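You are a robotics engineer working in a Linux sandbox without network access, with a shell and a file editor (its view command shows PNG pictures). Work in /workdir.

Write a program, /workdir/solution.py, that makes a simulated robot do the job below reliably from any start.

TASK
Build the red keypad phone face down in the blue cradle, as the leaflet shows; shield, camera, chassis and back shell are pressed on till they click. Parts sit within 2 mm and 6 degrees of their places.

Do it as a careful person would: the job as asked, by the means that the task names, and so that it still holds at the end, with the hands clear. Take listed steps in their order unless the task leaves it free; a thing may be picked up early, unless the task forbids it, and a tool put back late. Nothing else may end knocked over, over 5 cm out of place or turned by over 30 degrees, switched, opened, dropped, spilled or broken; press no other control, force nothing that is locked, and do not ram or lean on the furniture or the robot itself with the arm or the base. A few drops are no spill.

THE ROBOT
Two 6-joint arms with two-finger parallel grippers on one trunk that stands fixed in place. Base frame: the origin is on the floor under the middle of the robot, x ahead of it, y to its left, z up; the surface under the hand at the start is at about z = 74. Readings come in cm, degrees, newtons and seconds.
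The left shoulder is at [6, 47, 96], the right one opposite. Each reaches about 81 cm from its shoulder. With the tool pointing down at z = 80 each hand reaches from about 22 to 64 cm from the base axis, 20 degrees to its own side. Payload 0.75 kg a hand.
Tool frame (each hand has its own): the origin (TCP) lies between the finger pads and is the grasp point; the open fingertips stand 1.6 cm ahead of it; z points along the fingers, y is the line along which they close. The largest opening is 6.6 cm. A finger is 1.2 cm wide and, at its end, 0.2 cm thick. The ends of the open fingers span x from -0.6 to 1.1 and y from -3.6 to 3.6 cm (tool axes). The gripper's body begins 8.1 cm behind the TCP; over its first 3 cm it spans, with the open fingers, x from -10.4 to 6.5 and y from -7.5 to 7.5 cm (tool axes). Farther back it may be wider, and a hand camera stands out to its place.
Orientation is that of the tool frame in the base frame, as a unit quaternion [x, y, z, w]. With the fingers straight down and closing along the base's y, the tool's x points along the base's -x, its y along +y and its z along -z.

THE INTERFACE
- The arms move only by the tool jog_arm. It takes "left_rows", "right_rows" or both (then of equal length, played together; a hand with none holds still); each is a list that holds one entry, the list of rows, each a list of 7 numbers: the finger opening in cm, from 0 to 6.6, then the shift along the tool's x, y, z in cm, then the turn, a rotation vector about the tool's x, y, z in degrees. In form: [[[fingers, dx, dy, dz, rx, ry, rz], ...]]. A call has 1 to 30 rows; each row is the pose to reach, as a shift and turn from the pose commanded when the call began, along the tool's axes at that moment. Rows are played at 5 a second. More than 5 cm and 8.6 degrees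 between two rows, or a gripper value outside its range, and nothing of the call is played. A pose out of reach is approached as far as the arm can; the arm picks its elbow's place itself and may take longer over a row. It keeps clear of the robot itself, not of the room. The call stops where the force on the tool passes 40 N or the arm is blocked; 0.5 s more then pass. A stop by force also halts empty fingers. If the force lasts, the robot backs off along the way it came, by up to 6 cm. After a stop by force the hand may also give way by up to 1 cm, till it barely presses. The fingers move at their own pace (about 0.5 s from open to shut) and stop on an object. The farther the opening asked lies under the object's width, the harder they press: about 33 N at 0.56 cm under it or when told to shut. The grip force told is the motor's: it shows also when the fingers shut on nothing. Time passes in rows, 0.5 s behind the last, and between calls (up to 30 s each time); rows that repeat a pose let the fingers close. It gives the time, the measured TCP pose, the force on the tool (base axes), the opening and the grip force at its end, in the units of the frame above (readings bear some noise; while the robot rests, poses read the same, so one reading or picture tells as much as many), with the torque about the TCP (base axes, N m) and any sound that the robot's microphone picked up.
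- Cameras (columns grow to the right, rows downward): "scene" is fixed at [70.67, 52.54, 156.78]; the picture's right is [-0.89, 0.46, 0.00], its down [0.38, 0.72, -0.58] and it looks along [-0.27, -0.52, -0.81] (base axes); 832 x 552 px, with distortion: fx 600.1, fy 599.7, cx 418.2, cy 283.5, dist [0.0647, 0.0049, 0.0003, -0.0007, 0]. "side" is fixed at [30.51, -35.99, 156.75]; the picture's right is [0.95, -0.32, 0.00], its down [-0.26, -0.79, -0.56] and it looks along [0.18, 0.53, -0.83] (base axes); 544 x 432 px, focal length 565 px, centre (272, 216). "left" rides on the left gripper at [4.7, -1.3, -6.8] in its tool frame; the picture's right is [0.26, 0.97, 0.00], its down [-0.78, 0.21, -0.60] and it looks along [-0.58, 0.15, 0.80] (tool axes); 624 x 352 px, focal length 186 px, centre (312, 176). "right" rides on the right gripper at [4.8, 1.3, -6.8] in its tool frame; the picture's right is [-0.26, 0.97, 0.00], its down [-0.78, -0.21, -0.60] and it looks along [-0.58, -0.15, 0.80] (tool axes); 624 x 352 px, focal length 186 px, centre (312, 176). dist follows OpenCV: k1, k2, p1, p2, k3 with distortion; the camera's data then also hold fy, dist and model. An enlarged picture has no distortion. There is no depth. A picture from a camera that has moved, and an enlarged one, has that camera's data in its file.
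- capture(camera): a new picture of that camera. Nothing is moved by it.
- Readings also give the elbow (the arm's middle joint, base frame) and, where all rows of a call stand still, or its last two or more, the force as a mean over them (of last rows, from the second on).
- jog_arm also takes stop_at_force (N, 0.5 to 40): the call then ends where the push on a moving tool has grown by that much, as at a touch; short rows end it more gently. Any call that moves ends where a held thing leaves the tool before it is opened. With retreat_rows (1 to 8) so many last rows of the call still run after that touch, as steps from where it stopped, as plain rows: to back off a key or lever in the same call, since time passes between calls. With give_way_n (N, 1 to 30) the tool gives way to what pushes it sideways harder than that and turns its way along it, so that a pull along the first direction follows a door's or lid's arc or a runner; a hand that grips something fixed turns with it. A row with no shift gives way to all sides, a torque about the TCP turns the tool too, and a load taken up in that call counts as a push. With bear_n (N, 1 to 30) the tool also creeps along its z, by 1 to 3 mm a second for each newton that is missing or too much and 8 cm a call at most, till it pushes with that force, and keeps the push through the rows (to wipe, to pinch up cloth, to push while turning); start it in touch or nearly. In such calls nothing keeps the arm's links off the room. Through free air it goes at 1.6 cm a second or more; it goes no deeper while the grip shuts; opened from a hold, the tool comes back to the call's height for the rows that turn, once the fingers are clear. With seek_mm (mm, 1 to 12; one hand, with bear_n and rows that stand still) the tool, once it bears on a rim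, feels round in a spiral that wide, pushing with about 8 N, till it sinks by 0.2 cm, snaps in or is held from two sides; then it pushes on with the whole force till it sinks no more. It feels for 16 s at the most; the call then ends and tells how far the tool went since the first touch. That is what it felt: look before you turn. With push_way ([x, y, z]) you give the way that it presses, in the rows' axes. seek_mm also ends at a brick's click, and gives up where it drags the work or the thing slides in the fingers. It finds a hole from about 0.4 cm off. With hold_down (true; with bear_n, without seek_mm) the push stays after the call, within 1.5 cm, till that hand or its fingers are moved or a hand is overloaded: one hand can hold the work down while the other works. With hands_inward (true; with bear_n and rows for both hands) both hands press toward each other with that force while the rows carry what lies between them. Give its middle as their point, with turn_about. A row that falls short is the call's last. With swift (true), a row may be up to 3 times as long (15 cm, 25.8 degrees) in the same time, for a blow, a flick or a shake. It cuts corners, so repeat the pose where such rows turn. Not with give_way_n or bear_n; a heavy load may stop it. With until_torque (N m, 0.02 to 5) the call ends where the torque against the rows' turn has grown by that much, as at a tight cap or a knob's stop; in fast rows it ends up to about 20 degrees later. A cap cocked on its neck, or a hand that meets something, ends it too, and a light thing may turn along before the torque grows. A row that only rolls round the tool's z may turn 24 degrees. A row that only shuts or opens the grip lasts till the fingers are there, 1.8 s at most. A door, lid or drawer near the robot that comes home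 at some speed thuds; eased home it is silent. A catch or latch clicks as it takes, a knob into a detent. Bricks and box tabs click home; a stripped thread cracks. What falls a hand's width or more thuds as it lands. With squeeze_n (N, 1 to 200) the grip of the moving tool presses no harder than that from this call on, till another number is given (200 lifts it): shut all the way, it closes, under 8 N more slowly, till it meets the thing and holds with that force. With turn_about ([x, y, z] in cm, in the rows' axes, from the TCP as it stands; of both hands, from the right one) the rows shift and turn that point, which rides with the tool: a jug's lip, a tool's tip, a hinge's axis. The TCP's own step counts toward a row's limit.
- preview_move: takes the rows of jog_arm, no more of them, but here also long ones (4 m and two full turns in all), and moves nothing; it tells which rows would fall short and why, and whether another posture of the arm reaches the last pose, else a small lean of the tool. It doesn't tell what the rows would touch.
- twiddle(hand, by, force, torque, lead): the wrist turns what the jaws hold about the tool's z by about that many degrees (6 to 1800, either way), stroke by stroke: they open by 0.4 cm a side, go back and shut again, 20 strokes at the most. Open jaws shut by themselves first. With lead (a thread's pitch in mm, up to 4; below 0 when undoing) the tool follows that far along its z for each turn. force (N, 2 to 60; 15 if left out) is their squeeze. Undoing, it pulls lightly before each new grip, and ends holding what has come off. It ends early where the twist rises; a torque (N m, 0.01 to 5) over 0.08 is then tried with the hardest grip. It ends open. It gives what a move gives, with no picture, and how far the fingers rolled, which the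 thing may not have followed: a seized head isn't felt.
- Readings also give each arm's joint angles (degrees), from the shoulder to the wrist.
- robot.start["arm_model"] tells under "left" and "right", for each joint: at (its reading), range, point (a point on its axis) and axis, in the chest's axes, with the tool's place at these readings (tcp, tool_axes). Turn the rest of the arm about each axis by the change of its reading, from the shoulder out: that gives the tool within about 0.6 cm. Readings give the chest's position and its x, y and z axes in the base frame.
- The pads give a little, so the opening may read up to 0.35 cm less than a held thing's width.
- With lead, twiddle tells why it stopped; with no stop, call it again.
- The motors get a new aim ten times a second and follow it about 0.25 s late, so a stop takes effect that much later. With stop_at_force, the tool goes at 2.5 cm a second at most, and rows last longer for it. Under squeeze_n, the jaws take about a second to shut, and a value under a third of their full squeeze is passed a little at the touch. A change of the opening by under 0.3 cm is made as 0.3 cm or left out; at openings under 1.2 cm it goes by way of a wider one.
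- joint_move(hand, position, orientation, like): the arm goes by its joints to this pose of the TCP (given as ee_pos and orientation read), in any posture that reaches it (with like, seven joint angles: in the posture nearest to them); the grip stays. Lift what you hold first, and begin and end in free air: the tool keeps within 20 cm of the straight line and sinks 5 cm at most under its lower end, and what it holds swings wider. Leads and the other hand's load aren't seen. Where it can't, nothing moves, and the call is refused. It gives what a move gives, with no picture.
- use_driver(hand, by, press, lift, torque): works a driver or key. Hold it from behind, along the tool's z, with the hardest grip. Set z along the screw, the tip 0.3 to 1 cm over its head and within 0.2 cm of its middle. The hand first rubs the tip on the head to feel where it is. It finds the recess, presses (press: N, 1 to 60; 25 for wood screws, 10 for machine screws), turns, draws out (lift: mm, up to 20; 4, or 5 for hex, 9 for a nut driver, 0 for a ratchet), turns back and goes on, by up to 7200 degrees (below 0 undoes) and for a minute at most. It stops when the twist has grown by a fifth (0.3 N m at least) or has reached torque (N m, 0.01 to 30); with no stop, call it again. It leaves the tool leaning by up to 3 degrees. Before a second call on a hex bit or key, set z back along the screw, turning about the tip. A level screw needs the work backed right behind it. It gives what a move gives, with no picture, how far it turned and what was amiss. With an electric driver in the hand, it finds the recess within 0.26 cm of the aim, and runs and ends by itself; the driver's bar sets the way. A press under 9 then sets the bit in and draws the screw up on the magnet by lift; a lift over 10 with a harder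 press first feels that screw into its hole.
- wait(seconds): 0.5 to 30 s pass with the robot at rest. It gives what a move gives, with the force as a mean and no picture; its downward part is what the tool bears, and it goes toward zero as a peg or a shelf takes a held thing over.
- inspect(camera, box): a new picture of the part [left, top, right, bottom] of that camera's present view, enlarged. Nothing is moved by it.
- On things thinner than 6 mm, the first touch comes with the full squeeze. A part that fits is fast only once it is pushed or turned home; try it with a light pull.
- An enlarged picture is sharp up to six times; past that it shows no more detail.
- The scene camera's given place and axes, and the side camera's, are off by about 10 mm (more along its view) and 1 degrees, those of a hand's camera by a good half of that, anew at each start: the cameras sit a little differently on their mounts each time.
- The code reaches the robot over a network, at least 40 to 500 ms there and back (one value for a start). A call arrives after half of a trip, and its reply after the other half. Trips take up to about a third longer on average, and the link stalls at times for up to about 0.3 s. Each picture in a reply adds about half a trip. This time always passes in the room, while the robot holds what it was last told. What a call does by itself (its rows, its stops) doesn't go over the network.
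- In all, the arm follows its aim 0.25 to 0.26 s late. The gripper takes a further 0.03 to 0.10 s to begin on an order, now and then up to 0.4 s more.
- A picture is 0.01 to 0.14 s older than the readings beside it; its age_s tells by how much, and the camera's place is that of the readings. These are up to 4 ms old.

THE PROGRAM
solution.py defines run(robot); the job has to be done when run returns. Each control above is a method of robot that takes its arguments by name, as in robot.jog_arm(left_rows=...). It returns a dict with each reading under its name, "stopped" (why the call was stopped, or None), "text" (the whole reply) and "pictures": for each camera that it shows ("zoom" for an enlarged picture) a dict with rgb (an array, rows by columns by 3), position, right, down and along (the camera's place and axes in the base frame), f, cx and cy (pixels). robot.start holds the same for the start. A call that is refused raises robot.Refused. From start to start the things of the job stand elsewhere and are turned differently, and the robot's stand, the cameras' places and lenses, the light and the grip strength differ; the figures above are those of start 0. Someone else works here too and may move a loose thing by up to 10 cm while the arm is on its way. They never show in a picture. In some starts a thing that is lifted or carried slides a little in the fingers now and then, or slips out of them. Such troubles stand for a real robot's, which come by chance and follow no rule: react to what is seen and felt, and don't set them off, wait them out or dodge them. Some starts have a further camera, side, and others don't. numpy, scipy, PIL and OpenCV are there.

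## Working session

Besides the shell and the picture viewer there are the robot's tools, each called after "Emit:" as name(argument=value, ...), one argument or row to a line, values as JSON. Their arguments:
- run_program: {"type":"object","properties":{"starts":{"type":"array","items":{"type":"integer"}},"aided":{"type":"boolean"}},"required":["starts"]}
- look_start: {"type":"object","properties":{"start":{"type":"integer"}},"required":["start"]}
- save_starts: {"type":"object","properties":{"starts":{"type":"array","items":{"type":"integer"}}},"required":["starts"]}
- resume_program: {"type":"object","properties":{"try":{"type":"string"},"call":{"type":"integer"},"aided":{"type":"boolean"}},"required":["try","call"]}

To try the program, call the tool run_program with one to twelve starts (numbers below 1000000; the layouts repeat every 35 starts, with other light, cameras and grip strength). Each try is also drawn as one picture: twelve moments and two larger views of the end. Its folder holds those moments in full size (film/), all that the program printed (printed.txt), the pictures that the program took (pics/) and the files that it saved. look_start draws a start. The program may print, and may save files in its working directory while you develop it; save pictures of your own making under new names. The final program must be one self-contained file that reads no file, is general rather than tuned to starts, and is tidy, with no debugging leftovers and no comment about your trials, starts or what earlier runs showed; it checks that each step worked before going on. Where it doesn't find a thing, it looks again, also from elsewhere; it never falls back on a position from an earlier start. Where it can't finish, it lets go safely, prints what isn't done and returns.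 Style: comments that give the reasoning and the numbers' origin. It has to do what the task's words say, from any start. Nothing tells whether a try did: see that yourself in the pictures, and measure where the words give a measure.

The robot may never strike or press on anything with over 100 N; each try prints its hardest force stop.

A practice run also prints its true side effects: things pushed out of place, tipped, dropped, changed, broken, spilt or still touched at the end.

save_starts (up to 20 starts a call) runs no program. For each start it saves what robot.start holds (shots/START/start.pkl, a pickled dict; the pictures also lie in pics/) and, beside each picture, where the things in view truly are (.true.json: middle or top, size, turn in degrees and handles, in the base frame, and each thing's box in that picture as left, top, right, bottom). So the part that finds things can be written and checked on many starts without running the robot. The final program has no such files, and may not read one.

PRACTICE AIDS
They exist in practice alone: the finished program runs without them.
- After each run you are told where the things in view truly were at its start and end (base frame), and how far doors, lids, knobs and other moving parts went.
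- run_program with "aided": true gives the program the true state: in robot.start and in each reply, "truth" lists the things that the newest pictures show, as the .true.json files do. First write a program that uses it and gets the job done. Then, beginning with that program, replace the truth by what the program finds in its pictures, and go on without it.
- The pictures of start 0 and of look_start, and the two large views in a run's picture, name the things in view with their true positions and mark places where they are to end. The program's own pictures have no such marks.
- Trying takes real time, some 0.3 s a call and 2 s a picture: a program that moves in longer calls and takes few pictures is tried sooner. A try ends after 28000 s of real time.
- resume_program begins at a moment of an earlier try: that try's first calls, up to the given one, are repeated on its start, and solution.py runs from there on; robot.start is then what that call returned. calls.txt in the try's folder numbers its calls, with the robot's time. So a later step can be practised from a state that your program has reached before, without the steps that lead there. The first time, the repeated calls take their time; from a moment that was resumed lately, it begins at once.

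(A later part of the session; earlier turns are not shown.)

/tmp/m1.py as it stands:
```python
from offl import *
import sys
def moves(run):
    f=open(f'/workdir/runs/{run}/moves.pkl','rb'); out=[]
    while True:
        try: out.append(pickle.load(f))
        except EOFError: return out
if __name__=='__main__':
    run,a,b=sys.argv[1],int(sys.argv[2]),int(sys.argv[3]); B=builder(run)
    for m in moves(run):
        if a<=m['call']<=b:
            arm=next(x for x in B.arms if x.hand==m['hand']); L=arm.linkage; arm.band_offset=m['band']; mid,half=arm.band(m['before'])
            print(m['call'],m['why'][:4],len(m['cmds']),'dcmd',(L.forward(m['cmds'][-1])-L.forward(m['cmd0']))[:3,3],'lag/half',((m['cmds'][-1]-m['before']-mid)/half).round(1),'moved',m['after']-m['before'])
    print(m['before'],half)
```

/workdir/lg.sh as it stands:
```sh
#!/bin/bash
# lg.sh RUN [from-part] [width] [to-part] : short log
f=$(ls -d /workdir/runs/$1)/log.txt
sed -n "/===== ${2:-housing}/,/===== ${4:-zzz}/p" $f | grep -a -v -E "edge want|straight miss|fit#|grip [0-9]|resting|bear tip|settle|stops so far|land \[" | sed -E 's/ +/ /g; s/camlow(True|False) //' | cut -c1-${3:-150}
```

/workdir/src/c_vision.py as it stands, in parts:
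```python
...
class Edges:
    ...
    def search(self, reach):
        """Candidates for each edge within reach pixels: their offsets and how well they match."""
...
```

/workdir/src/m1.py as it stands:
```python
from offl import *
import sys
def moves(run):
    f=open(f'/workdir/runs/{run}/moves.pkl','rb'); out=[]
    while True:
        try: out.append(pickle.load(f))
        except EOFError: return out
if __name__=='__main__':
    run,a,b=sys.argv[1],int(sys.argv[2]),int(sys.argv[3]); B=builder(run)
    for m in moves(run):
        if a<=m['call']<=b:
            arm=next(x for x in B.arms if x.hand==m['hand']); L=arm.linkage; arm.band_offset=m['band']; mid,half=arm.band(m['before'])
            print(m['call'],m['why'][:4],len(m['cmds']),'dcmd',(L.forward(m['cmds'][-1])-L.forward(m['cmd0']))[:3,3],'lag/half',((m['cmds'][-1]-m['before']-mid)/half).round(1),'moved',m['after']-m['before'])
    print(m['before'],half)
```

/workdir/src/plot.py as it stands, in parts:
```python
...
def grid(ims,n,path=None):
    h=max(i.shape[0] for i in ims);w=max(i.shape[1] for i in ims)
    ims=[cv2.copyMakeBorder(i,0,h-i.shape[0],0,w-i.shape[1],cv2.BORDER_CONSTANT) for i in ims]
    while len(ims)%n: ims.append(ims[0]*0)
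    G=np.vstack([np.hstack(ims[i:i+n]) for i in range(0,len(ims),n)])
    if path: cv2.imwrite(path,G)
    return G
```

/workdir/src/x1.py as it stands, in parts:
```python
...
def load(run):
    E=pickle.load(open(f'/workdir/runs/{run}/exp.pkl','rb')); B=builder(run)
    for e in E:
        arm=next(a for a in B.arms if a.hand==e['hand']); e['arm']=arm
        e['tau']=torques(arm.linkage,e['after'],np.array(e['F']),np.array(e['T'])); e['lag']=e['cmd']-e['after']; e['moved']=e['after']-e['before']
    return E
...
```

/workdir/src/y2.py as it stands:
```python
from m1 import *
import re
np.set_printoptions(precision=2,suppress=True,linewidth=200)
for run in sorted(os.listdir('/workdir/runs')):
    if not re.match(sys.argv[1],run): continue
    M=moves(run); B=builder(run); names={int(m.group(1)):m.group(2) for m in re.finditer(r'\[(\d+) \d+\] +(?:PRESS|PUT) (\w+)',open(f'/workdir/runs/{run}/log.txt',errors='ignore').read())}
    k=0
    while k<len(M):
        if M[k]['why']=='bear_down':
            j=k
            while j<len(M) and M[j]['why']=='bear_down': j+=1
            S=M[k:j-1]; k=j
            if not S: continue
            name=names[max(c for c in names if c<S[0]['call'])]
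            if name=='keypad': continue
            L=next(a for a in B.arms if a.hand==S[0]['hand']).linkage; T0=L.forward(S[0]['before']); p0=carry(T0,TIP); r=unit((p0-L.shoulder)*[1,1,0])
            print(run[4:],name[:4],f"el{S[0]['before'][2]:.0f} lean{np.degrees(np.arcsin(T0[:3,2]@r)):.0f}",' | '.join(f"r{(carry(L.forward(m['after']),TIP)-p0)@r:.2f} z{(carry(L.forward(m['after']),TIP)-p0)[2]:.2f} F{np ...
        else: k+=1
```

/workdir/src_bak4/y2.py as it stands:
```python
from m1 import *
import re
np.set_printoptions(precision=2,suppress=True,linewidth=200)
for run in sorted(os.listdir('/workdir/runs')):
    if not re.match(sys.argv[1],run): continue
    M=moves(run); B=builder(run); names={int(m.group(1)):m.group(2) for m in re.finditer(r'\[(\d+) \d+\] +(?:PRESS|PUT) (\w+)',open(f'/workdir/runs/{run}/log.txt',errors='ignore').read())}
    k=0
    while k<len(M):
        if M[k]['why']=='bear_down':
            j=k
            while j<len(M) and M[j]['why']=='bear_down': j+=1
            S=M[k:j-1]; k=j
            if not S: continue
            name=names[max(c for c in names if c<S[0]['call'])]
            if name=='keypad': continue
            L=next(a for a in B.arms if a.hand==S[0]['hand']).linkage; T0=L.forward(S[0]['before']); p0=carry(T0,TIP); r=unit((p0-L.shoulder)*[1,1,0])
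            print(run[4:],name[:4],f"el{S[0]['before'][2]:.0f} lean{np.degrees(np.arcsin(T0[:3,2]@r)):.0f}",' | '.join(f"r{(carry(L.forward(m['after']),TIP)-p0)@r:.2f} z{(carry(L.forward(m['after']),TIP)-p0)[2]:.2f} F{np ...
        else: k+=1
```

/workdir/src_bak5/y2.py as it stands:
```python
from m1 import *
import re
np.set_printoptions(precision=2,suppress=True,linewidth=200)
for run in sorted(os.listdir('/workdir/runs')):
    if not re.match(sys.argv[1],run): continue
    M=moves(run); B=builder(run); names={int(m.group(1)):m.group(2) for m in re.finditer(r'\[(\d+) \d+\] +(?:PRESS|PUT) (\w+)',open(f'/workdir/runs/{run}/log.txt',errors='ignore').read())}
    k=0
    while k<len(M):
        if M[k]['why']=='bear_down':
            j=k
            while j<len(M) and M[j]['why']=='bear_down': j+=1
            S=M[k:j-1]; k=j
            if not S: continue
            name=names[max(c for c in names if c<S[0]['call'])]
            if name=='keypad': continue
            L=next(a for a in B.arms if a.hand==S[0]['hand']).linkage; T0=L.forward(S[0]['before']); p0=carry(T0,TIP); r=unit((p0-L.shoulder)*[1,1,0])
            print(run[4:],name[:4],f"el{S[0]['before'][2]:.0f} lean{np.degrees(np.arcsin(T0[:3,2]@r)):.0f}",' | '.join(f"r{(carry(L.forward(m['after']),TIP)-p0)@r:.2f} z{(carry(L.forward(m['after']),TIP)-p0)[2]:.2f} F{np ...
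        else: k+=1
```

```bash
cd /workdir; grep -a -n -B14 -A10 "heard: pop" runs/036_start59/log.txt | cut -c1-170; echo ------; grep -a -n -B14 -A8 "snap, snap" runs/03*/log.txt | cut -c1-190; echo; cat src/b_models.py | sed -n 1,186p
```

```text
949-[841 1083]    settle chassis was [-0.01  0.    0.03 -0.07 -0.21  0.35] 0.82 now 0.82
950-[842 1086]   straight miss [-0.13  0.21 -0.57  0.26  0.33 -0.03] band [ 0.04  0.12 -0.05 -0.18  0.18  0.13]
951-[843 1088]   edge want [ 0.14 -0.22 -0.13] miss [-0.04  0.12 -0.14] F [-6.0, 5.6, -0.2]
952-[844 1089]   edge want [ 0.04 -0.12 -0.21] miss [ 0.03 -0.06  0.11] F [2.2, -1.0, 0.4]
953-[845 1090]   edge want [-0.03  0.06 -0.11] miss [-0.03  0.07 -0.02] F [2.5, -2.9, 1.3]
954-[846 1091]   edge want [ 0.03 -0.07  0.02] miss [-0.03  0.08 -0.05] F [-0.5, -0.1, 0.6]
955-[847 1092]   edge want [ 0.03 -0.08  0.05] miss [-0.06  0.07 -0.06] F [-3.9, 4.2, 0.6]
956-[848 1093]   edge want [ 0.06 -0.07  0.06] miss [-0.06  0.07 -0.06] F [-3.1, 3.2, 1.0]
957-[849 1094]   edge want [ 0.06 -0.07 -0.19] miss [ 0.04 -0.03  0.07] F [-7.0, 7.1, 0.4]
958-[850 1096]   bear tip [-0.12 -0.15  2.81] F [4.2, -2.6, 13.9]
959-[851 1098]   bear tip [-0.12 -0.14  2.81] F [-4.6, 3.2, 16.6]
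960-[852 1100]   TEXT heard: snap
961-[852 1100]   bear tip [-0.13 -0.12  2.75] F [-4.1, 3.2, 20.3]
962-[853 1102]   bear tip [-0.14 -0.13  2.75] F [-3.1, 2.4, 4.5]
963:[854 1104]    TEXT heard: pop
964-[854 1104]   straight miss [ 0.25 -0.13  0.45 -0.05 -0.48  0.1 ] band [ 0.04  0.17 -0.23 -0.15  0.31  0.08]
965-[855 1105]    edge want [ 0.    0.   -0.04] miss [0.02 0.01 0.09] F [-0.2, 0.0, -1.4]
966-[856 1106]   grip 6.6 gap 6.61 force 0.1 moved [ 0.04 -0.01  0.1 ]
967-[858 1106]    fit#252 l agr0.80 inn [ 0.03 -0.   -0.   -0.07 -0.   -0.01] housi0.69 camer0.73 chass0.82
968-[858 1106]     fit#253 l agr0.79 inn [ 0.    0.   -0.01  0.    0.02 -0.01] housi0.66 camer0.64 chass0.82
969-[858 1106]    settle chassis was [-0.02  0.    0.06  0.05 -0.48  0.11] 0.82 now 0.82
970-[858 1106]  pressed [3, 0] off [-0.02  0.02  0.01  0.02 -0.23  0.16]
971-[858 1106] ===== loudspeaker
972-[858 1106]  PICK loudspeaker (8.78 24.73 0.41 h-0.8 t0.2) left lean4 camlowFalse room11.6 tip [ 0.04 -0.    0.24] z0.21 w2.02
973-[862 1118]    fit#254 l agr0.70 inn [ 0.04 -0.   -0.06  0.13  0.18  0.03] louds0.76
------
runs/036_start59/log.txt-1208-[1088 1445]    settle shell was [-0.03 -0.08  0.34 -3.72  0.36  0.25] 0.75 now 0.82
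runs/036_start59/log.txt-1209-[1088 1445]  put done True True (0.08 -0.05 2.80 h-0.3 t0.3) off [ 0.05 -0.01  0.01  0.24  0.08  0.26]
runs/036_start59/log.txt-1210-[1088 1445]  PRESS shell
runs/036_start59/log.txt-1211-[1093 1461]    fit#308 l agr0.76 inn [ 0.   -0.01 -0.04  0.07  0.02  0.05] housi0.68 chass0.65 shell0.76
runs/036_start59/log.txt-1212-[1093 1461]     fit#309 l agr0.76 inn [-0.01  0.   -0.    0.   -0.01 -0.01] chass0.67 shell0.77
runs/036_start59/log.txt-1213-[1093 1461]    settle shell was [ 0.03 -0.    0.03 -0.31 -0.03  0.23] 0.76 now 0.77
runs/036_start59/log.txt-1214-[1094 1465]   straight miss [-0.08  0.03 -0.05 -0.12 -0.06  0.12] band [ 0.02 -0.1   0.16 -0.05 -0.11 -0.06]
runs/036_start59/log.txt-1215-[1095 1466]   edge want [ 0.08 -0.02 -0.65] miss [-0.04  0.02 -0.08] F [-7.0, 7.1, -0.1]
runs/036_start59/log.txt-1216-[1096 1467]   edge want [ 0.04 -0.02 -0.27] miss [ 0.11 -0.08  0.15] F [2.6, -1.2, 2.1]
runs/036_start59/log.txt-1217-[1097 1469]   edge want [-0.11  0.08 -0.15] miss [ 0.08 -0.01  0.1 ] F [-0.9, 0.6, 0.8]
runs/036_start59/log.txt-1218-[1098 1470]   edge want [-0.08  0.01 -0.1 ] miss [ 0.06 -0.    0.09] F [0.0, 0.4, 0.7]
runs/036_start59/log.txt-1219-[1099 1471]   edge want [-0.06  0.   -0.34] miss [ 0.02 -0.04  0.16] F [1.1, -0.6, 1.2]
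runs/036_start59/log.txt-1220-[1100 1473]   bear tip [-0.03 -0.28  3.63] F [3.3, -1.6, 15.6]
runs/036_start59/log.txt-1221-[1101 1475]   bear tip [-0.07 -0.2   3.59] F [2.4, -1.8, 18.6]
runs/036_start59/log.txt:1222:[1102 1478]   TEXT heard: snap, snap
runs/036_start59/log.txt-1223-[1102 1478]   bear tip [-0.09 -0.2   3.42] F [1.1, -0.7, 21.4]
runs/036_start59/log.txt-1224-[1103 1479]   bear tip [-0.17 -0.15  3.49] F [-5.4, 6.1, 1.5]
runs/036_start59/log.txt-1225-[1104 1481]   straight miss [ 0.05  0.02 -0.03  0.1  -0.16  0.13] band [ 0.02 -0.08  0.19 -0.05 -0.08 -0.05]
runs/036_start59/log.txt-1226-[1105 1482]    edge want [ 0.    0.   -0.04] miss [ 0.04 -0.01  0.08] F [2.3, -2.6, -1.5]
runs/036_start59/log.txt-1227-[1106 1484]   grip 6.6 gap 6.61 force 0.1 moved [ 0.06 -0.03  0.09]
runs/036_start59/log.txt-1228-[1108 1484]    fit#310 l agr0.77 inn [ 0.01  0.01  0.04 -0.11 -0.02  0.02] housi0.59 chass0.69 shell0.77
runs/036_start59/log.txt-1229-[1108 1484]     fit#311 l agr0.77 inn [-0.   -0.    0.01 -0.01 -0.01  0.04] shell0.77
runs/036_start59/log.txt-1230-[1108 1484]    settle shell was [-0.05 -0.   -0.08 -0.8  -0.12 -0.13] 0.77 now 0.77

from a_geometry import *

# ------------------------------------------------------------------ models
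# Sizes are in cm, measured in enlarged hand-camera pictures from several sides. Each part's origin is under
# its middle, with x toward the phone's top. The scene's origin is on the table under the cradle's middle.

# Colour of a level face in the usual light, how far its brightness may stray (metal mirrors the room),
# and how far its tint may stray if that is more than usual (the board is speckled with solder).
PAINTS = {
    "table": ((151, 152, 147), 0.35), "mat": ((128, 150, 165), 0.3), "blue": ((52, 81, 140), 0.3),
    "red": ((137, 47, 42), 0.3), "green": ((48, 85, 55), 0.3, 0.27), "grey": ((75, 77, 79), 0.3),
    "black": ((33, 33, 33), 0.45), "chip": ((38, 39, 39), 0.4), "key": ((59, 60, 60), 0.4),
    "finger": ((38, 38, 38), 0.5), "white": ((203, 200, 190), 0.3), "label": ((187, 185, 180), 0.3),
    "yellow": ((187, 156, 32), 0.3), "gold": ((168, 123, 45), 0.35), "orange": ((163, 119, 16), 0.4),
    "brass": ((142, 106, 39), 0.6), "steel": ((135, 134, 127), 0.7), "guide": ((108, 110, 108), 0.6),
    "glass": ((69, 84, 94), 0.4), "scarlet": ((157, 44, 38), 0.3), "leaf": ((41, 115, 55), 0.3),
    "azure": ((47, 89, 164), 0.35), "hole": ((50, 58, 65), 0.8), "lens": ((33, 33, 37), 0.7)}
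SIDES = (1, -1)
MAT, STAND, FILM = 0.4, 1.1, 0.003
# The low blocks on the mats that the parts are laid out on: x, y, length, width.
STANDS = {"housing": (6.5, 10.0, 12.6, 4.2), "display": (-6.0, 26.8, 5.2, 2.8), "keypad": (-6.0, 10.0, 4.4, 3.2),
          "earpiece": (-6.0, 20.75, 1.1, 0.7), "microphone": (-6.0, -18.45, 0.9, 0.7), "board": (6.5, -10.0, 11.6, 3.5),
          "shield": (-6.0, -13.35, 2.0, 1.4), "camera": (4.55, -26.25, 1.4, 0.7), "buzzer": (-6.0, -8.25, 1.4, 0.7),
          "chassis": (6.5, 19.0, 12.6, 4.2), "loudspeaker": (4.5, 26.8, 2.2, 0.8), "lamp": (-6.0, 16.05, 1.4, 0.7),
          "battery": (-6.0, -24.2, 5.6, 2.4), "shell": (6.5, -19.0, 12.6, 4.2)}


def block(x, y, long, wide, bottom, top, paint, corner=0, **more):
    return prism(oblong(x, y, long, wide, corner), bottom, top, paint, **more)


def disc(x, y, across, bottom, top, paint, **more):
    return prism(circle(x, y, across), bottom, top, paint, **more)


def patch(x, y, long, wide, height, paint, **more):
    return marking(oblong(x, y, long, wide), height, paint, **more)


def spot(x, y, across, height, paint, **more):
    return marking(circle(x, y, across), height, paint, **more)


def frame(outer, inner, bottom, top, paint, **more):
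    """A wall between two outlines, as convex pieces."""
    return [prism(np.array([outer[k - 1], outer[k], inner[k], inner[k - 1]]), bottom, top, paint, **more)
            for k in range(len(outer))]


def fence(x, y, long, wide, bottom, top, paint, thick=0.16):
    return frame(oblong(x, y, long + 2 * thick, wide + 2 * thick), oblong(x, y, long, wide), bottom, top, paint, trust=0.3)


def ring(x, y, across, bottom, top, paint):
    return frame(circle(x, y, across + 0.32), circle(x, y, across), bottom, top, paint, trust=0.3)


def bench():
    top = 1.39
    solids = [block(0, 0, 16.364, 8.750, 0, top, "blue", 0.572),
              marking(np.array([[8.079, 0], [7.130, 0.921], [7.128, -0.915]]), top, "white")]
    for a in SIDES:
        solids += [block(a * 6.515, 0, 0.491, 3.203, top, top + 0.362, "guide", trust=0.1),
                   block(1.983, a * 18.215, 23.562, 23.569, 0, MAT, "mat", 0.796),
                   disc(-1.295, a * 7.402, 0.568, MAT, MAT + 0.065, "steel"),
                   disc(12.838, a * 29.041, 0.567, MAT, MAT + 0.067, "steel")]
        for b in SIDES:
            solids += [block(a * 4.613, b * 3.025, 1.211, 0.456, top, top + 0.357, "guide", trust=0.1),
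                       disc(a * 7.427, b * 3.601, 0.561, top, top + 0.094, "steel")]
    return solids + [block(*stand, MAT, STAND, "mat", trust=0.15) for stand in STANDS.values()]


def housing():
    floor = 0.134
    return [*frame(oblong(0, 0, 12.4, 5.4, 0.687), oblong(0, 0, 12.0, 5.0, 0.5), 0, 0.347, "red"),
            *frame(oblong(0, 0, 12.0, 5.0), oblong(-2.901, 0, 3.796, 3.998), 0, floor, "red"),
            patch(2.002, 0, 4.473, 3.484, floor, "glass", trust=0.3),
            *fence(2.008, 0, 5.1, 4.1, floor, floor + 0.2, "red"),
            *fence(5.282, 0, 1.0, 1.9, floor, floor + 0.2, "red"),
            *fence(-5.570, 0, 0.8, 1.3, floor, floor + 0.2, "red"),
            *[patch(5.304, 0.201 * k, 0.403, 0.101, floor, "key") for k in range(-2, 3)],
            spot(-5.592, 0, 0.1, floor, "key"),
            *[solid for x, y in ((5.398, 1.915), (-5.401, 1.824)) for solid in (
                disc(x, y, 0.596, floor, 0.594, "red", trust=0.3),
                prism(circle(x, y, 0.34), 0.6, 1.0, "red", circle(x, y, 0.15), trust=0.1))],
            *[block(a * 4.850, b * 2.448, 0.6, 0.16, floor, 0.586, "red", trust=0.1) for a in SIDES for b in SIDES],
            *[block(a * 5.949, -1.300, 0.16, 0.5, floor, 0.597, "red", trust=0.1) for a in SIDES]]


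def display():
    top = 0.407
    return [block(0, 0, 5.0, 4.0, 0, top, "steel"), patch(-1.85, 0, 1.3, 2.202, top, "orange"),
            patch(0.997, 0, 1.205, 2.605, top, "label", trust=0.3)]


def keypad():
    top, dots = 0.556, {(2, 1): "scarlet", (2, -1): "leaf"}
    return [block(0, 0, 4.2, 4.4, 0.173, top, "white"), block(0, 0, 3.7, 3.9, 0, 0.15, "key", trust=0),
            *[spot(0.753 * i, 1.302 * j, 0.398, top, dots.get((i, j), "key")) for i in range(-2, 3) for j in (-1, 0, 1)]]


def earpiece():
    top = 0.4
    return [block(0, 0, 0.9, 1.8, 0, top, "black"), patch(0, 0, 0.617, 0.914, top, "steel"),
            *[patch(0, a * 0.682, 0.618, 0.178, top, "gold") for a in SIDES]]


def microphone():
    top = 0.39
    return [block(0, 0, 0.7, 1.2, 0, top, "azure"), spot(0, 0, 0.436, top, "gold")]


def board():
    top = 0.091
    holes = ((5.425, 1.915), (-5.405, 1.811))
    return [block(0, 0, 11.4, 4.7, 0, top, "green"),
            *[solid for x, y in holes for solid in (spot(x, y, 0.600, top, "gold"), spot(x, y, 0.38, top + FILM, "hole", trust=0))],
            *fence(4.826, 0.0, 1.273, 1.280, top, top + 0.178, "black", 0.11),
            *ring(-4.705, -1.298, 1.275, top, top + 0.170, "black"),
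            prism(oblong(-2.789, 0, 1.472, 2.276), top, top + 0.238, "chip", oblong(-2.833, 0, 1.355, 2.125)),
            block(0.707, 0, 2.627, 1.817, top, top + 0.352, "steel", trust=0.5),
            block(-5.435, 0, 0.545, 0.749, top, top + 0.301, "steel", trust=0.3),
            block(3.215, -0.894, 0.390, 1.193, top, top + 0.312, "black", trust=0.3),
            *[patch(3.159, -0.897 + 0.351 * k, 0.336, 0.225, top + 0.341, "gold", trust=0.5) for k in (-1, 0, 1)]]


def shield():
    top = 0.363
    return [block(0, 0, 1.8, 2.6, 0, top, "steel"),
            *[spot(a * 0.501, 0.601 * k, 0.104, top, "black") for a in SIDES for k in (-1.5, -0.5, 0.5, 1.5)]]


def camera():
    body, top = 0.539, 0.975
    return [block(0, 0, 1.2, 1.2, 0, body, "black"), disc(0, 0, 0.807, body, top - 0.1, "black"),
            disc(0, 0, 0.681, top - 0.1, top, "black", trust=0.3), spot(0, 0, 0.668, top, "steel", trust=0.5),
            spot(0, 0, 0.492, top + FILM, "lens", trust=0.5)]


def buzzer():
    top = 0.324
    return [disc(0, 0, 1.19, 0, top, "brass"), spot(0, 0, 0.827, top, "chip")]


def chassis():
    top = 0.924
    return [block(0, 0, 12.4, 5.4, 0, top, "grey", 0.689), patch(4.809, 0, 1.494, 1.496, top, "hole", trust=0.3),
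            patch(0.208, 0, 3.612, 3.010, top, "label"),
            *[patch(2.965, -0.853 + 0.351 * k, 0.315, 0.213, top, "gold") for k in (-1, 0, 1)],
            *fence(0.408, 0, 5.5, 3.7, top, top + 0.127, "grey"),
            *ring(4.704, 1.612, 1.3, top, top + 0.181, "grey"), *ring(-4.293, 0, 2.1, top, top + 0.172, "grey"),
            *[block(x, a * 2.45, 0.6, 0.15, top, top + 0.2, "grey", trust=0.1) for x in (3.42, -4.02) for a in SIDES]]


def loudspeaker():
    top = 0.488
    return [disc(0, 0, 2.0, 0, top, "black"), spot(0, 0, 1.251, top, "steel")]


def lamp():
    top = 0.534
    return [disc(0, 0, 1.2, 0, top, "white"), spot(0, 0, 0.476, top, "yellow")]


def battery():
    top = 0.524
    return [block(0, 0, 5.4, 3.6, 0, top, "yellow"), patch(2.452, 0, 0.396, 3.510, top, "chip"),
            patch(-1.983, 0, 0.802, 2.757, top, "label"),
            *[patch(2.517, -0.845 + 0.353 * k, 0.363, 0.226, top + FILM, "gold", trust=0.5) for k in (-1, 0, 1)]]


def shell():
    top = 0.750
    return [block(0, 0, 12.4, 5.4, 0, top, "red", 0.700), spot(4.732, 1.615, 0.741, top, "label"),
            spot(4.827, 0, 1.119, top, "steel"), spot(4.818, 0, 0.841, top + FILM, "chip"),
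            *[patch(-4.300 + 0.302 * k, 0, 0.100, wide, top, "key") for k, wide in zip(range(-2, 3), (1.0, 1.6, 1.8, 1.6, 1.0))]]


def finger(side=1):
    """The finger on that side of the tool's y axis, in the tool's frame, with the jaws shut."""
    def section(z):
        back = 1.587 - z
        far, near = -0.187 - 0.361 * back, 0.821 + 0.199 * back
        inner, outer = -0.005 + 0.100 * back, 0.165 + 0.439 * back
        return np.array([[far, side * inner, z], [near, side * inner, z], [near, side * outer, z], [far, side * outer, z]])
    return [Solid(section(-2.5), section(1.602), "finger"), Solid(section(-6.0), section(-2.5), "finger", trust=0)]
```

```bash
cd /workdir; ls runs/036_start59 | grep -v state_ ; tail -5 runs/036_start59/calls.txt; cat runs/036_start59/printed.txt; ./lg.sh '036_start59' camera 170 loudspeaker; ./py src/y2.py 036 | head -70
```

```text
calls.txt
film
film.png
log.txt
look
moves.pkl
pics
printed.txt
solution.py
start.pkl
1105 1482.4 s jog_arm
1106 1483.6 s wait
1107 1483.8 s capture
1108 1484.2 s inspect
1109 1491.1 s jog_arm
survey: ['shield True d[-0.1   0.02 -0.08] yaw-0 tilt35/28']
calls 1109 t 1491 real 2094 cpu 151 stops [302] fitted 14
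[643 788] ===== camera
[643 788] PICK camera (8.93 -27.06 0.42 h9.2 t0.1) right lean4 room11.9 tip [-0. -0.04 0.22] z0.19 w1.20
[664 821] picked True True gap 1.14 vs plan [-0.03 -0. 0.18 0.35 -0.07 0.22]
[664 821] PUT camera (-8.21 -10.03 0.43 h42.0 t2.4) False room16.0
[667 826] aim [-0.2 0.01 3.04 0.04 0.05 -0.01] raised -0.0
[670 830] aim [ 0.1 0.26 1.27 0.53 -1.4 -0.25] raised -0.0
[679 848] put done False False (-8.23 -10.00 0.45 h42.1 t3.1) off [-0.02 0.03 0.02 0.83 -1.34 0.11]
[679 848] hunt camera
[682 850] find camera True (-8.33 -10.13 0.40 h42.0 t0.2)
[682 850] PICK camera (-8.33 -10.13 0.40 h42.0 t0.2) left lean12 room4.9 tip [0. 0.15 0.36] z0.26 w1.20
[705 888] picked True True gap 1.14 vs plan [ 0.02 0.08 -0.08 0.01 -0.11 0.1 ]
[705 888] PUT camera (4.87 -0.05 2.21 h-0.3 t4.6) True room6.0
[709 902] aim [-0.04 0.07 2.92 0. 0.74 0.19] raised 0.0
[712 906] aim [-0.14 0.06 1.16 0.42 0.69 0.06] raised 0.0
[716 910] aim [-0.08 0. 0.87 0.72 1.04 -0.03] raised 0.0
[725 923] TEXT heard: snap
[733 931] put done True True (5.03 0.07 2.08 h-1.6 t6.7) off [ 0.09 0.09 -0.09 2.91 -5.99 -1.66]
[733 931] ===== buzzer
[733 931] PICK buzzer (-2.56 -12.21 0.42 h0.5 t1.2) right lean16 room23.6 tip [0.09 0.03 0.24] z0.10 w1.20
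[754 966] picked True True gap 1.1 vs plan [-0.11 -0.07 0.01 0.28 -1.18 0.54]
[754 966] PUT buzzer (-4.59 -1.34 2.13 h20.1 t0.6) True room10.5
[757 970] aim [-0.17 0.1 3.03 0.08 -0.36 0. ] raised 0.06
[760 973] aim [-0.05 0.1 1.39 -0.1 -0.31 0. ] raised 0.07
[766 978] aim [-0.07 -0.02 0.84 -0.22 -0.2 0. ] raised 0.08
[785 1000] put done True True (-4.63 -1.32 2.14 h20.1 t0.3) off [-0.01 0.01 0.01 -0.11 0.03 -0. ]
[785 1000] confirm
[791 1003] confirmed board:True[ 0.05 0.02 -0. ] buzzer:True[-0.02 0.02 0. ]
[791 1003] ===== chassis
[791 1003] PICK chassis (6.53 19.02 1.08 h0.1 t0.3) left lean16 room21.1 tip [ 0.1 -0. 0.26] z0.12 w5.40
[812 1042] picked True True gap 5.32 vs plan [-0.12 0.01 0.04 -0.01 0.15 0.13]
[812 1042] PUT chassis (0.06 -0.02 1.80 h-0.1 t0.3) True room19.7
[815 1047] aim [-0.39 0.13 2.45 0.23 0.41 0.16] raised 0.0
[818 1050] aim [ 0.08 -0.09 1.32 -0.4 0.05 0.19] raised -0.0
[822 1054] aim [-0.17 -0.04 0.86 -0.58 -0.08 0.56] raised -0.0
[837 1071] put done True True (0.05 -0.05 1.82 h0.2 t0.2) off [-0.01 -0.03 0.02 -0.13 -0.15 0.29]
[837 1071] PRESS chassis
[852 1100] TEXT heard: snap
[854 1104] TEXT heard: pop
[858 1106] pressed [3, 0] off [-0.02 0.02 0.01 0.02 -0.23 0.16]
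[858 1106] ===== loudspeaker
start38 shie el47 lean11 r-0.01 z-0.21 F3,12 [ 0.13  0.16 -0.32]
start38 came el43 lean25 r-0.17 z-0.17 F1,8 | r-0.21 z-0.22 F0,13 | r-0.23 z-0.23 F5,20 | r-0.26 z-0.23 F1,20 [-0.13 -0.06  0.42]
start38 came el40 lean23 r0.05 z-0.14 F2,15 | r-0.01 z-0.25 F-2,22 [-0.06  0.67 -0.82]
start38 chas el44 lean15 r-0.05 z-0.37 F4,14 | r-0.05 z-0.39 F2,19 | r-0.07 z-0.49 F7,23 [ 0.52 -0.14 -0.1 ]
start38 shel el45 lean15 r0.05 z-0.09 F5,18 | r0.03 z-0.10 F-1,20 | r-0.03 z-0.19 F-3,21 [ 0.23 -0.11  0.01]
start40 shie el53 lean5 r0.09 z-0.09 F3,12 | r0.06 z-0.19 F4,21 [ 0.01  0.39 -0.72]
start40 came el53 lean23 r-0.19 z-0.19 F-3,7 | r-0.20 z-0.25 F3,15 | r-0.20 z-0.27 F3,20 | r-0.22 z-0.29 F4,26 [-0.08 -0.12  0.09]
start40 came el44 lean17 r0.02 z-0.18 F2,10 [ 0.02  0.35 -0.56]
start40 chas el47 lean8 r0.08 z-0.06 F0,14 | r0.02 z-0.18 F3,19 [-0.03  0.44 -0.63]
start40 shel el49 lean9 r-0.01 z-0.05 F-5,13 | r-0.05 z-0.16 F-1,20 [ 0.2  -0.09  0.08]
start50 shie el55 lean-3 r0.11 z-0.16 F1,15 [-0.05  0.42 -0.85]
start50 came el56 lean12 r-0.15 z-0.03 F-1,15 | r-0.17 z-0.07 F2,18 [ 0.05 -0.15  0.51]
start50 chas el52 lean1 r-0.12 z-0.25 F-3,10 | r-0.15 z-0.39 F-2,16 [ 0.21  0.36 -0.32]
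start50 shel el53 lean1 r-0.02 z-0.06 F1,12 | r-0.03 z-0.11 F-4,18 | r-0.01 z-0.20 F-0,24 [ 0.34 -0.29  0.12]
start54 shie el48 lean3 r-0.01 z-0.10 F4,11 | r-0.02 z-0.14 F-1,14 [-0.31  0.91 -0.95]
start54 came el60 lean26 r-0.02 z-0.11 F-1,12 | r-0.03 z-0.13 F5,18 | r-0.02 z-0.15 F8,25 | r-0.01 z-0.17 F13,30 [-0.03 -0.03 -0.46]
start54 came el49 lean20 r-0.05 z-0.22 F3,15 [-0.14  0.74 -0.83]
start54 chas el47 lean9 r-0.11 z-0.35 F-7,11 | r-0.10 z-0.47 F1,19 [ 0.31  0.29 -0.41]
start54 shel el46 lean9 r0.03 z-0.10 F-6,13 | r0.00 z-0.20 F-7,19 [ 0.38 -0.4   0.2 ]
start55 shie el46 lean10 r0.09 z-0.18 F-11,15 [ 0.35 -0.34 -0.09]
start55 came el32 lean22 r-0.21 z-0.06 F-0,-0 | r-0.21 z-0.27 F3,4 | r-0.20 z-0.32 F13,13 | r-0.21 z-0.34 F10,13 [-1.02  1.77 -1.32]
start55 came el49 lean26 r-0.11 z-0.20 F-1,11 [-0.23  0.91 -0.8 ]
start55 chas el44 lean15 r-0.08 z-0.38 F-1,10 | r-0.09 z-0.41 F3,17 | r-0.08 z-0.49 F-0,18 [ 0.45 -0.01 -0.22]
start55 shel el42 lean14 r0.03 z-0.09 F-1,12 | r0.02 z-0.12 F-5,18 | r-0.00 z-0.15 F8,27 | r-0.03 z-0.15 F-1,30 [-0.03  0.31 -0.35]
start55 shel el41 lean14 r0.04 z-0.05 F-7,13 | r0.03 z-0.15 F2,19 | r0.04 z-0.15 F-4,22 | r0.04 z-0.17 F5,31 [ 0.05  0.27 -0.51]
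start55 shel el43 lean14 r0.01 z-0.12 F4,15 | r-0.02 z-0.24 F-3,16 [ 0.53 -0.7   0.47]
start57 shie el52 lean14 r0.01 z-0.20 F-8,13 [ 0.47 -0.58  0.41]
start57 came el36 lean23 r-0.03 z-0.08 F7,9 | r-0.08 z-0.12 F6,17 [-0.12  0.04 -0.06]
start57 chas el47 lean17 r0.13 z-0.20 F-7,13 | r0.14 z-0.23 F-1,18 | r0.12 z-0.33 F7,25 [ 0.34  0.04 -0.71]
start57 shel el47 lean17 r0.02 z-0.21 F7,14 | r-0.08 z-0.20 F-1,16 | r-0.08 z-0.33 F10,24 [-0.05  0.67 -0.75]
start59 shie el53 lean-4 r0.03 z-0.15 F-7,12 [ 0.14  0.03 -0.24]
start59 came el38 lean4 r-0.07 z-0.22 F-1,12 [ 0.25 -0.09  0.06]
start59 chas el49 lean-0 r-0.07 z-0.21 F5,14 | r-0.08 z-0.21 F-6,17 | r-0.09 z-0.27 F-5,20 [ 0.36 -0.18  0.18]
start59 shel el52 lean1 r0.03 z-0.11 F3,16 | r-0.07 z-0.15 F3,19 | r-0.08 z-0.32 F1,21 [-0.13  0.89 -0.95]
start62 shie el51 lean-5 r-0.08 z-0.20 F-1,11 [-0.13  0.66 -0.61]
start62 came el42 lean36 r0.01 z-0.20 F-4,14 | r-0.01 z-0.30 F9,19 | r-0.05 z-0.42 F12,24 [ 0.11 -0.36 -0.43]
start62 came el32 lean1 r0.00 z-0.17 F-6,15 [-0.12  0.57 -0.6 ]
start62 chas el51 lean-1 r-0.05 z-0.25 F-0,13 | r-0.03 z-0.38 F-5,18 [ 0.61 -0.46  0.19]
start62 shel el52 lean-0 r-0.04 z-0.03 F2,12 | r-0.06 z-0.07 F3,17 | r0.01 z-0.15 F4,21 [ 0.14 -0.   -0.16]
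start63 shie el62 lean2 r0.02 z-0.30 F2,12 | r0.01 z-0.37 F2,18 [ 0.35  0.07 -0.46]
start63 came el51 lean10 r0.01 z-0.14 F-2,10 [ 0.05  0.2  -0.37]
start63 chas el54 lean3 r-0.22 z-0.49 F-5,9 | r-0.21 z-0.61 F-2,16 [ 0.65 -0.08  0.1 ]
start63 shel el54 lean3 r-0.03 z-0.17 F7,16 | r-0.02 z-0.29 F7,17 [-0.    0.59 -0.79]
start64 shie el55 lean-3 r-0.01 z-0.16 F-5,10 | r-0.01 z-0.23 F-3,16 [ 0.35 -0.25  0.05]
start64 came el40 lean4 r-0.01 z-0.15 F1,12 | r-0.03 z-0.32 F-2,21 [ 0.62 -0.63  0.34]
start64 chas el49 lean-1 r0.10 z-0.15 F-3,13 | r0.06 z-0.27 F-5,17 [ 0.54 -0.56  0.13]
start64 shel el54 lean1 r0.01 z-0.05 F-5,14 | r-0.02 z-0.13 F5,24 [-0.14  0.52 -0.61]
start65 shie el50 lean12 r0.15 z-0.09 F4,12 | r0.10 z-0.24 F1,18 [ 0.26  0.   -0.51]
start65 came el38 lean23 r-0.03 z-0.17 F-4,16 [ 0.09  0.03 -0.12]
start65 chas el49 lean17 r0.12 z-0.12 F1,14 | r0.09 z-0.15 F-1,17 | r0.06 z-0.25 F8,25 [ 0.34 -0.18 -0.22]
start65 shel el48 lean17 r-0.00 z-0.11 F-7,12 | r0.03 z-0.23 F3,17 [ 0.45 -0.47  0.18]
start69 shie el51 lean6 r-0.02 z-0.17 F-2,16 [-0.1   0.56 -0.66]
start69 came el53 lean22 r-0.11 z-0.16 F-1,11 | r-0.09 z-0.21 F7,19 | r-0.11 z-0.23 F4,21 | r-0.09 z-0.26 F11,27 [-0.13  0.2  -0.52]
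start69 came el46 lean18 r-0.05 z-0.30 F5,11 [ 0.29 -0.03 -0.1 ]
start69 chas el47 lean9 r-0.11 z-0.48 F-0,13 | r-0.15 z-0.51 F-2,16 | r-0.12 z-0.64 F2,21 [ 0.39  0.47 -0.67]
start69 shel el47 lean9 r0.04 z-0.15 F-0,13 | r-0.01 z-0.20 F7,19 | r-0.00 z-0.30 F1,20 [-0.15  0.94 -1.16]
```

```bash
cd /workdir; cat > /tmp/yw.py <<'EOF'
import glob,re,collections,numpy as np
D=collections.defaultdict(list)
for f in sorted(glob.glob('/workdir/runs/03[1256]*/log.txt')):
    cur=None;last=None
    for l in open(f,errors='ignore'):
        if '=====' in l:
            if cur and last is not None: D[cur].append((f.split('/')[-2][-2:],last))
            cur=l.split()[-1]; last=None
        m=re.search(r'(put done True|pressed).* off \[(.*)\]',l)
        if m: last=np.array(m[2].split(),float)
for k in ('earpiece','microphone','shield','camera','battery','keypad','display'):
    print(k,' '.join(f'{s}:{v[5]:.1f}' for s,v in D[k]))
EOF
python3 /tmp/yw.py; ./lg.sh 036_start38 camera 170 buzzer
```

```text
earpiece 16:-0.6 t1:-0.1 14:-0.4 18:-0.0 21:1.4 25:0.3 32:0.1 33:-0.8 t6:-0.8 t8:-0.4 38:0.5 40:0.1 50:-0.5 54:-0.2 55:0.3 57:0.0 59:-0.1 62:0.4 63:0.1 64:-0.1 65:0.2 69:-0.2
microphone 16:-0.5 t1:-0.7 14:-0.5 18:0.6 21:0.7 25:-0.3 32:-0.7 33:0.6 t6:-0.3 t8:0.5 38:0.0 40:0.2 50:4.8 54:2.0 55:2.3 57:1.1 59:0.1 62:0.3 63:-0.7 64:1.4 65:1.8 65:2.2 69:0.4
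shield 16:-1.1 t1:0.4 18:-0.2 21:0.0 25:-0.0 32:0.1 33:-0.2 t6:0.2 t8:0.2 38:0.9 40:-0.1 50:-0.5 54:0.0 55:0.4 57:0.2 59:-0.3 62:-1.3 63:-0.3 64:-0.4 65:-0.3 69:1.6
camera 16:1.3 t1:5.2 18:-2.4 21:-0.4 25:-0.1 32:2.6 33:13.9 t6:1.2 t8:-0.4 38:-9.6 40:-1.6 50:-1.1 54:-1.4 55:7.0 57:0.2 59:-1.7 62:-2.9 63:3.9 64:-0.1 65:0.1 69:-1.0
battery 16:0.1 18:0.2 21:-0.3 25:-0.1 32:0.1 t6:-0.1 t8:-0.0 38:0.0 40:-0.1 50:0.1 54:-0.1 55:0.3 57:0.0 59:-0.1 62:0.0 63:0.1 64:-0.1 65:0.1 69:-0.1
keypad 16:0.2 t1:0.2 14:-0.2 18:-0.5 21:0.1 25:0.3 32:-0.7 33:0.1 t6:0.7 t8:0.3 49:0.0 68:0.5 38:0.5 40:0.0 50:-0.0 54:0.1 55:0.2 57:-0.0 59:-0.1 62:-0.2 63:0.1 64:-0.2 65:-0.0 69:-0.2
display 16:-0.1 t1:0.0 14:-0.1 18:-0.1 20:0.7 21:0.0 25:0.1 32:-0.1 33:0.2 t6:0.4 t8:-0.0 38:0.2 40:-0.2 54:-0.0 55:-0.2 57:-0.2 59:-0.3 62:-0.3 63:-0.1 64:0.1 65:0.4 69:0.0
[822 1014] ===== camera
[822 1014] PICK camera (10.40 -26.10 0.42 h-12.7 t0.1) right lean24 room20.9 tip [-0. 0. 0.39] z0.19 w1.20
[839 1041] picked True True gap 1.12 vs plan [ 0.14 -0.01 0.01 0.52 0.54 -0.32]
[839 1041] PUT camera (4.88 0.08 2.21 h0.2 t5.2) True room1.2
[842 1046] aim [ 0.05 0.15 2.93 -0.19 -0.12 -0.18] raised 0.0
[845 1049] aim [ 0.09 -0.1 0.96 -0.39 0.2 -0.4 ] raised 0.0
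[849 1053] aim [ 0.1 0.12 0.76 -0.82 0.32 -0.24] raised 0.0
[860 1073] land CAUGHT [0.15 0.24 0.23]
[863 1074] aim [ 0.26 0.41 0.53 -2.1 1.2 0.03] raised 0.01
[866 1078] aim [ 0.07 -0.07 1.07 -0.65 0.33 -0.58] raised 0.01
[871 1083] aim [ 0.08 0.01 0.62 -0.31 -0.09 -0.75] raised 0.01
[879 1093] land CAUGHT [ 0.05 -0.01 0.22]
[882 1095] aim [ 0.04 -0.06 0.25 -0.15 -0.24 -0.19] raised 0.01
[906 1125] refind camera [-0.02 0.15 0.08 7.83 3.12 -4.48]
[906 1125] put done True True (4.90 -0.05 2.15 h-10.3 t0.2) off [ 0.01 0.03 -0.01 0.17 0.04 -10.24]
[906 1125] PRESS camera
[917 1151] TEXT heard: snap
[923 1157] pressed [0, 2] off [-0.02 -0.01 0. -0.01 -0.06 -9.59]
[923 1157] ===== buzzer
```

```bash
cd /workdir; for s in 55 63 62; do echo "## $s"; ./lg.sh 036_start$s camera 150 buzzer | grep -a -v -E "aim|hunt|picked" | tail -14; done; grep -a -h -E "put done True|pressed|PRESS" /dev/null; for f in runs/03[126]*/log.txt; do echo -n "$f "; sed -n '/===== camera/,/===== buzzer/p' $f | grep -a -E "put done True|pressed|find camera" | tail -3 | sed -E 's/.*(put done|pressed|find).*(off )?\[([^]]*)\]$/\1 \3/; s/ +/ /g' | awk '{printf "%s %s | ", $1, $NF}'; echo; done
```

```text
## 55
[1229 1510] find camera True (0.94 -14.13 0.40 h9.7 t0.1)
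[1232 1515] find camera True (0.96 -14.16 0.40 h10.1 t0.0)
[1232 1515] PICK camera (0.96 -14.16 0.40 h10.1 t0.0) right lean28 room10.5 tip [ 0.34 -0. 0.42] z0.19 w1.20
[1248 1535] PUT camera (4.88 0.01 2.20 h0.0 t5.2) True room1.1
[1266 1563] land CAUGHT [0.07 0.11 0.34]
[1293 1595] refind camera [-0.02 -0.02 0.1 -1.04 -0.6 0.23]
[1293 1595] put done True False (4.62 -0.19 2.72 h0.4 t7.5) off [-0.1 -0.1 0.48 -3.89 7.04 0.39]
[1296 1599] find camera True (4.76 -0.08 2.25 h5.1 t1.0)
[1299 1603] find camera True (4.76 -0.09 2.26 h3.2 t1.1)
[1299 1603] PRESS camera
[1303 1618] refind camera [ 0.07 -0.02 0.18 -1.09 -2.79 -0.74]
[1310 1630] TEXT heard: snap
[1316 1636] pressed [0, 2] off [-0.02 -0.01 0.01 -0.11 0.04 6.97]
[1316 1636] ===== buzzer
## 63
[677 694] ===== camera
[677 694] PICK camera (-0.94 -25.86 0.40 h-7.2 t0.2) right lean12 room20.5 tip [0.18 0. 0.29] z0.19 w1.20
[692 717] PUT camera (-8.13 -10.37 0.44 h81.8 t3.4) False room9.6
[706 734] put done False False (-8.12 -10.47 0.40 h82.1 t2.6) off [ 0. -0.09 -0.03 -0.78 0.47 0.33]
[709 736] find camera True (-8.18 -10.65 0.40 h82.3 t0.2)
[709 736] PICK camera (-8.18 -10.65 0.40 h82.3 t0.2) left lean8 room9.1 tip [-0. -0.09 0.39] z0.32 w1.20
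[726 764] PUT camera (4.75 -0.08 2.15 h-0.2 t0.5) True room11.0
[747 792] TEXT heard: snap
[755 800] put done True True (4.77 0.06 2.16 h4.1 t0.5) off [-0.01 0.01 0. 0.14 -0.01 3.91]
[755 800] ===== buzzer
## 62
[612 910] PUT camera (4.48 -0.20 2.19 h-0.2 t1.6) True room8.7
[619 936] refind camera [-0.1 0.05 0.17 1.98 8.43 2.26]
[619 936] put REPLAN [-0.08 -0.04 -0.18 2.06 -8.79 -1.82] True
[619 936] PUT camera (4.45 -0.35 2.27 h0.0 t9.5) True room9.2
[625 951] LOOK FAILED
[625 951] CHECK FAILED camera 0.5826268862708942
[625 951] put REPLAN [-0.02 -0. 0.02 0.15 -0.66 0.64] False
[625 951] PUT camera (-1.10 14.11 0.46 h-92.3 t4.3) False room28.9
[629 969] refind camera [-0.01 -0.08 0.15 -8.76 2.31 -0.67]
[629 969] put REPLAN [ 0.17 0.02 -0.01 -2.25 9.27 1.05] True
[629 969] PUT camera (4.45 -0.35 2.23 h0.2 t5.6) True room3.2
[653 1024] TEXT heard: snap
[661 1034] put done True True (4.36 -0.41 2.18 h-0.9 t1.8) off [-0.03 0.04 0.01 -0.07 -0.05 -2.91]
[661 1034] ===== buzzer
runs/031_start16/log.txt [508 t0.2) | put 0.52 | pressed 1.33 | 
runs/032_start1/log.txt find -0.53 | pressed 4.69 | pressed 5.15 | 
runs/032_start14/log.txt 
runs/032_start18/log.txt [585 t0.1) | put 0.44 | pressed -2.43 | 
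runs/032_start20/log.txt 
runs/032_start21/log.txt put -0.42 | pressed -0.36 | pressed -0.43 | 
runs/032_start25/log.txt put -0.21 | find -2.37 | pressed -0.1 | 
runs/032_start32/log.txt find -1.48 | pressed -2.24 | pressed 2.57 | 
runs/032_start33/log.txt pressed 5.83 | [874 t0.6) | pressed 13.87 | 
runs/032_start6/log.txt pressed 3.04 | find -6.56 | pressed 1.2 | 
runs/032_start8/log.txt find 0.41 | pressed -0.49 | pressed -0.41 | 
runs/036_start38/log.txt find -4.48 | put -10.24 | pressed -9.59 | 
runs/036_start40/log.txt [919 t0.1) | put -0.66 | pressed -1.58 | 
runs/036_start50/log.txt [584 t0.1) | put -1.05 | 
runs/036_start54/log.txt put -0.16 | find -2.13 | pressed -1.38 | 
runs/036_start55/log.txt [1299 t1.1) | find -0.74 | pressed 6.97 | 
runs/036_start57/log.txt [562 t0.0) | [599 t0.1) | put 0.22 | 
runs/036_start59/log.txt [682 t0.2) | put -1.66 | 
runs/036_start62/log.txt find 2.26 | find -0.67 | put -2.91 | 
runs/036_start63/log.txt [709 t0.2) | put 3.91 | 
runs/036_start64/log.txt [586 t0.0) | put -0.06 | 
runs/036_start65/log.txt find -0.63 | put 0.06 | 
runs/036_start69/log.txt [541 t0.0) | put 0.01 | pressed -0.97 | 
```

```bash
cd /workdir; cat src/raw.py; for s in 38 55 63; do sed -n '/===== camera/,/===== buzzer/p' runs/036_start$s/log.txt | grep -a -E "fit#" | tail -8 | cut -c1-140; echo; done
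```

```text
# raw.py RUN N.. : plain enlargements (last picture of each look) -> v/a.png
import sys,cv2,pickle,glob; sys.path.insert(0,'/workdir/src')
from plot import grid
import numpy as np
d=glob.glob(f'/workdir/runs/{sys.argv[1]}')[0]; ims=[]
for n in sys.argv[2:]:
    w=n.endswith('w'); n=n.rstrip('w')
    f=glob.glob(f'{d}/look/{int(n):03}*.pkl')[0]; im=cv2.imdecode(pickle.load(open(f,'rb'))['pics'][0 if w else -1]['png'],1)[...,::-1]
    ims.append(cv2.putText((255*(im/255.)**0.65).astype(np.uint8).copy(),n,(4,16),0,.55,(0,255,255)))
grid(ims,2,'/workdir/v/a.png')
[882 1095]    fit#267 r agr0.69 inn [ 0.   -0.02 -0.01  0.04  0.03  0.04] housi0.58 earpi0.69 board0.75 shiel0.66 camer0.70 grip [ 0.    0. 
[906 1125]    fit#268 r agr0.64 inn [-0.    0.04  0.02 -0.07  0.02 -0.15] housi0.62 board0.70 camer0.41
[906 1125]     fit#269 r agr0.67 inn [ 0.01 -0.01 -0.    0.    0.    0.05] housi0.62 board0.72 camer0.64
[906 1125]     fit#270 r agr0.67 inn [ 0.01 -0.01 -0.01 -0.01 -0.    0.07] housi0.62 board0.72 camer0.66
[910 1139]    fit#271 r agr0.67 inn [ 0.04  0.03 -0.02  0.01  0.19 -0.04] housi0.56 board0.69 camer0.63
[910 1139]     fit#272 r agr0.68 inn [ 0.   -0.   -0.    0.02  0.02 -0.02] housi0.56 board0.70 camer0.64
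[923 1157]    fit#273 r agr0.70 inn [ 0.03 -0.03 -0.01  0.08  0.09 -0.01] camer0.67
[923 1157]     fit#274 r agr0.70 inn [ 0.    0.    0.    0.01  0.01 -0.04] camer0.66

[1299 1603]    fit#367 r agr0.69 inn [ 0.01 -0.   -0.01  0.01  0.03  0.01] housi0.60 board0.72 camer0.53
[1299 1603]    fit#368 r agr0.69 inn [ 0.01 -0.   -0.01  0.02  0.03  0.01] housi0.61 board0.72 camer0.53
[1299 1603]     fit#369 r agr0.70 inn [ 0.01 -0.   -0.01  0.03  0.02  0.01] housi0.60 board0.72 camer0.59
[1303 1618]    fit#370 r agr0.68 inn [ 0.02  0.05 -0.02 -0.4   0.15  0.1 ] earpi0.62 camer0.67
[1303 1618]     fit#371 r agr0.69 inn [ 0.01  0.   -0.02  0.03  0.07 -0.04] earpi0.62 camer0.76
[1303 1618]     fit#372 r agr0.68 inn [ 0.02  0.   -0.03  0.03  0.09 -0.05] earpi0.62 camer0.66
[1316 1636]    fit#373 r agr0.69 inn [ 0.04 -0.03 -0.03  0.29  0.09 -0.16] earpi0.66 camer0.61
[1316 1636]     fit#374 r agr0.69 inn [ 0.   -0.   -0.01  0.02  0.02 -0.03] earpi0.66 camer0.60

[714 751]    fit#226 l agr0.77 inn [-0.03  0.01  0.07 -0.06 -0.03  0.04] camer0.74
[717 754]    fit#227 l agr0.74 inn [-0.03  0.05 -0.02  0.15  0.05 -0.01] camer0.70 buzze0.86
[726 764]    fit#228 l agr0.77 inn [-0.08  0.01 -0.17 -0.02  0.06  0.06] camer0.69 buzze0.85 grip [ 0.1   0.02  0.04 -0.91 -0.14 -0.1 ]
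[730 776]    fit#229 l agr0.72 inn [ 0.03  0.03 -0.02 -0.11  0.11  0.02] housi0.76 board0.67 camer0.66 grip [-0.   -0.   -0.    0.02 -0.16  
[733 778]    fit#230 l agr0.70 inn [ 0.03 -0.    0.07  0.09  0.16 -0.05] housi0.76 board0.68 camer0.66 grip [ 0.    0.   -0.   -0.03  0.04  
[738 782]    fit#231 l agr0.70 inn [-0.01 -0.01 -0.05  0.03  0.07 -0.07] housi0.76 board0.68 camer0.66 grip [ 0.    0.   -0.   -0.02  0.04 -
[755 800]    fit#232 l agr0.69 inn [-0.01 -0.01 -0.06  0.04 -0.02  0.11] housi0.74 earpi0.62 board0.69 camer0.58
[755 800]     fit#233 l agr0.69 inn [ 0.    0.01  0.   -0.02  0.02 -0.02] housi0.72 earpi0.63 board0.69 camer0.52
```

```bash
cd /workdir; cat > /tmp/cam4.py <<'EOF'
import sys,cv2,pickle,glob; sys.path.insert(0,'/workdir/src')
from plot import grid
import numpy as np
ims=[]
for a in sys.argv[1:]:
    run,n=a.split(':')
    f=glob.glob(f'/workdir/runs/{run}/look/{int(n):03}*.pkl')[0]; im=cv2.imdecode(pickle.load(open(f,'rb'))['pics'][-1]['png'],1)[...,::-1]
    im=cv2.resize(im[36:316,112:512],None,fx=1.56,fy=1.56,interpolation=cv2.INTER_CUBIC)
    ims.append(cv2.putText((255*np.clip(im/200.,0,1)**0.55).astype(np.uint8).copy(),a,(4,16),0,.55,(0,255,255)))
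grid(ims,2,'/workdir/v/a.png')
EOF
python3 /tmp/cam4.py 036_start38:272 036_start38:274 036_start55:372 036_start55:374 036_start63:233 036_start55:369
```

```text
(no output)
```

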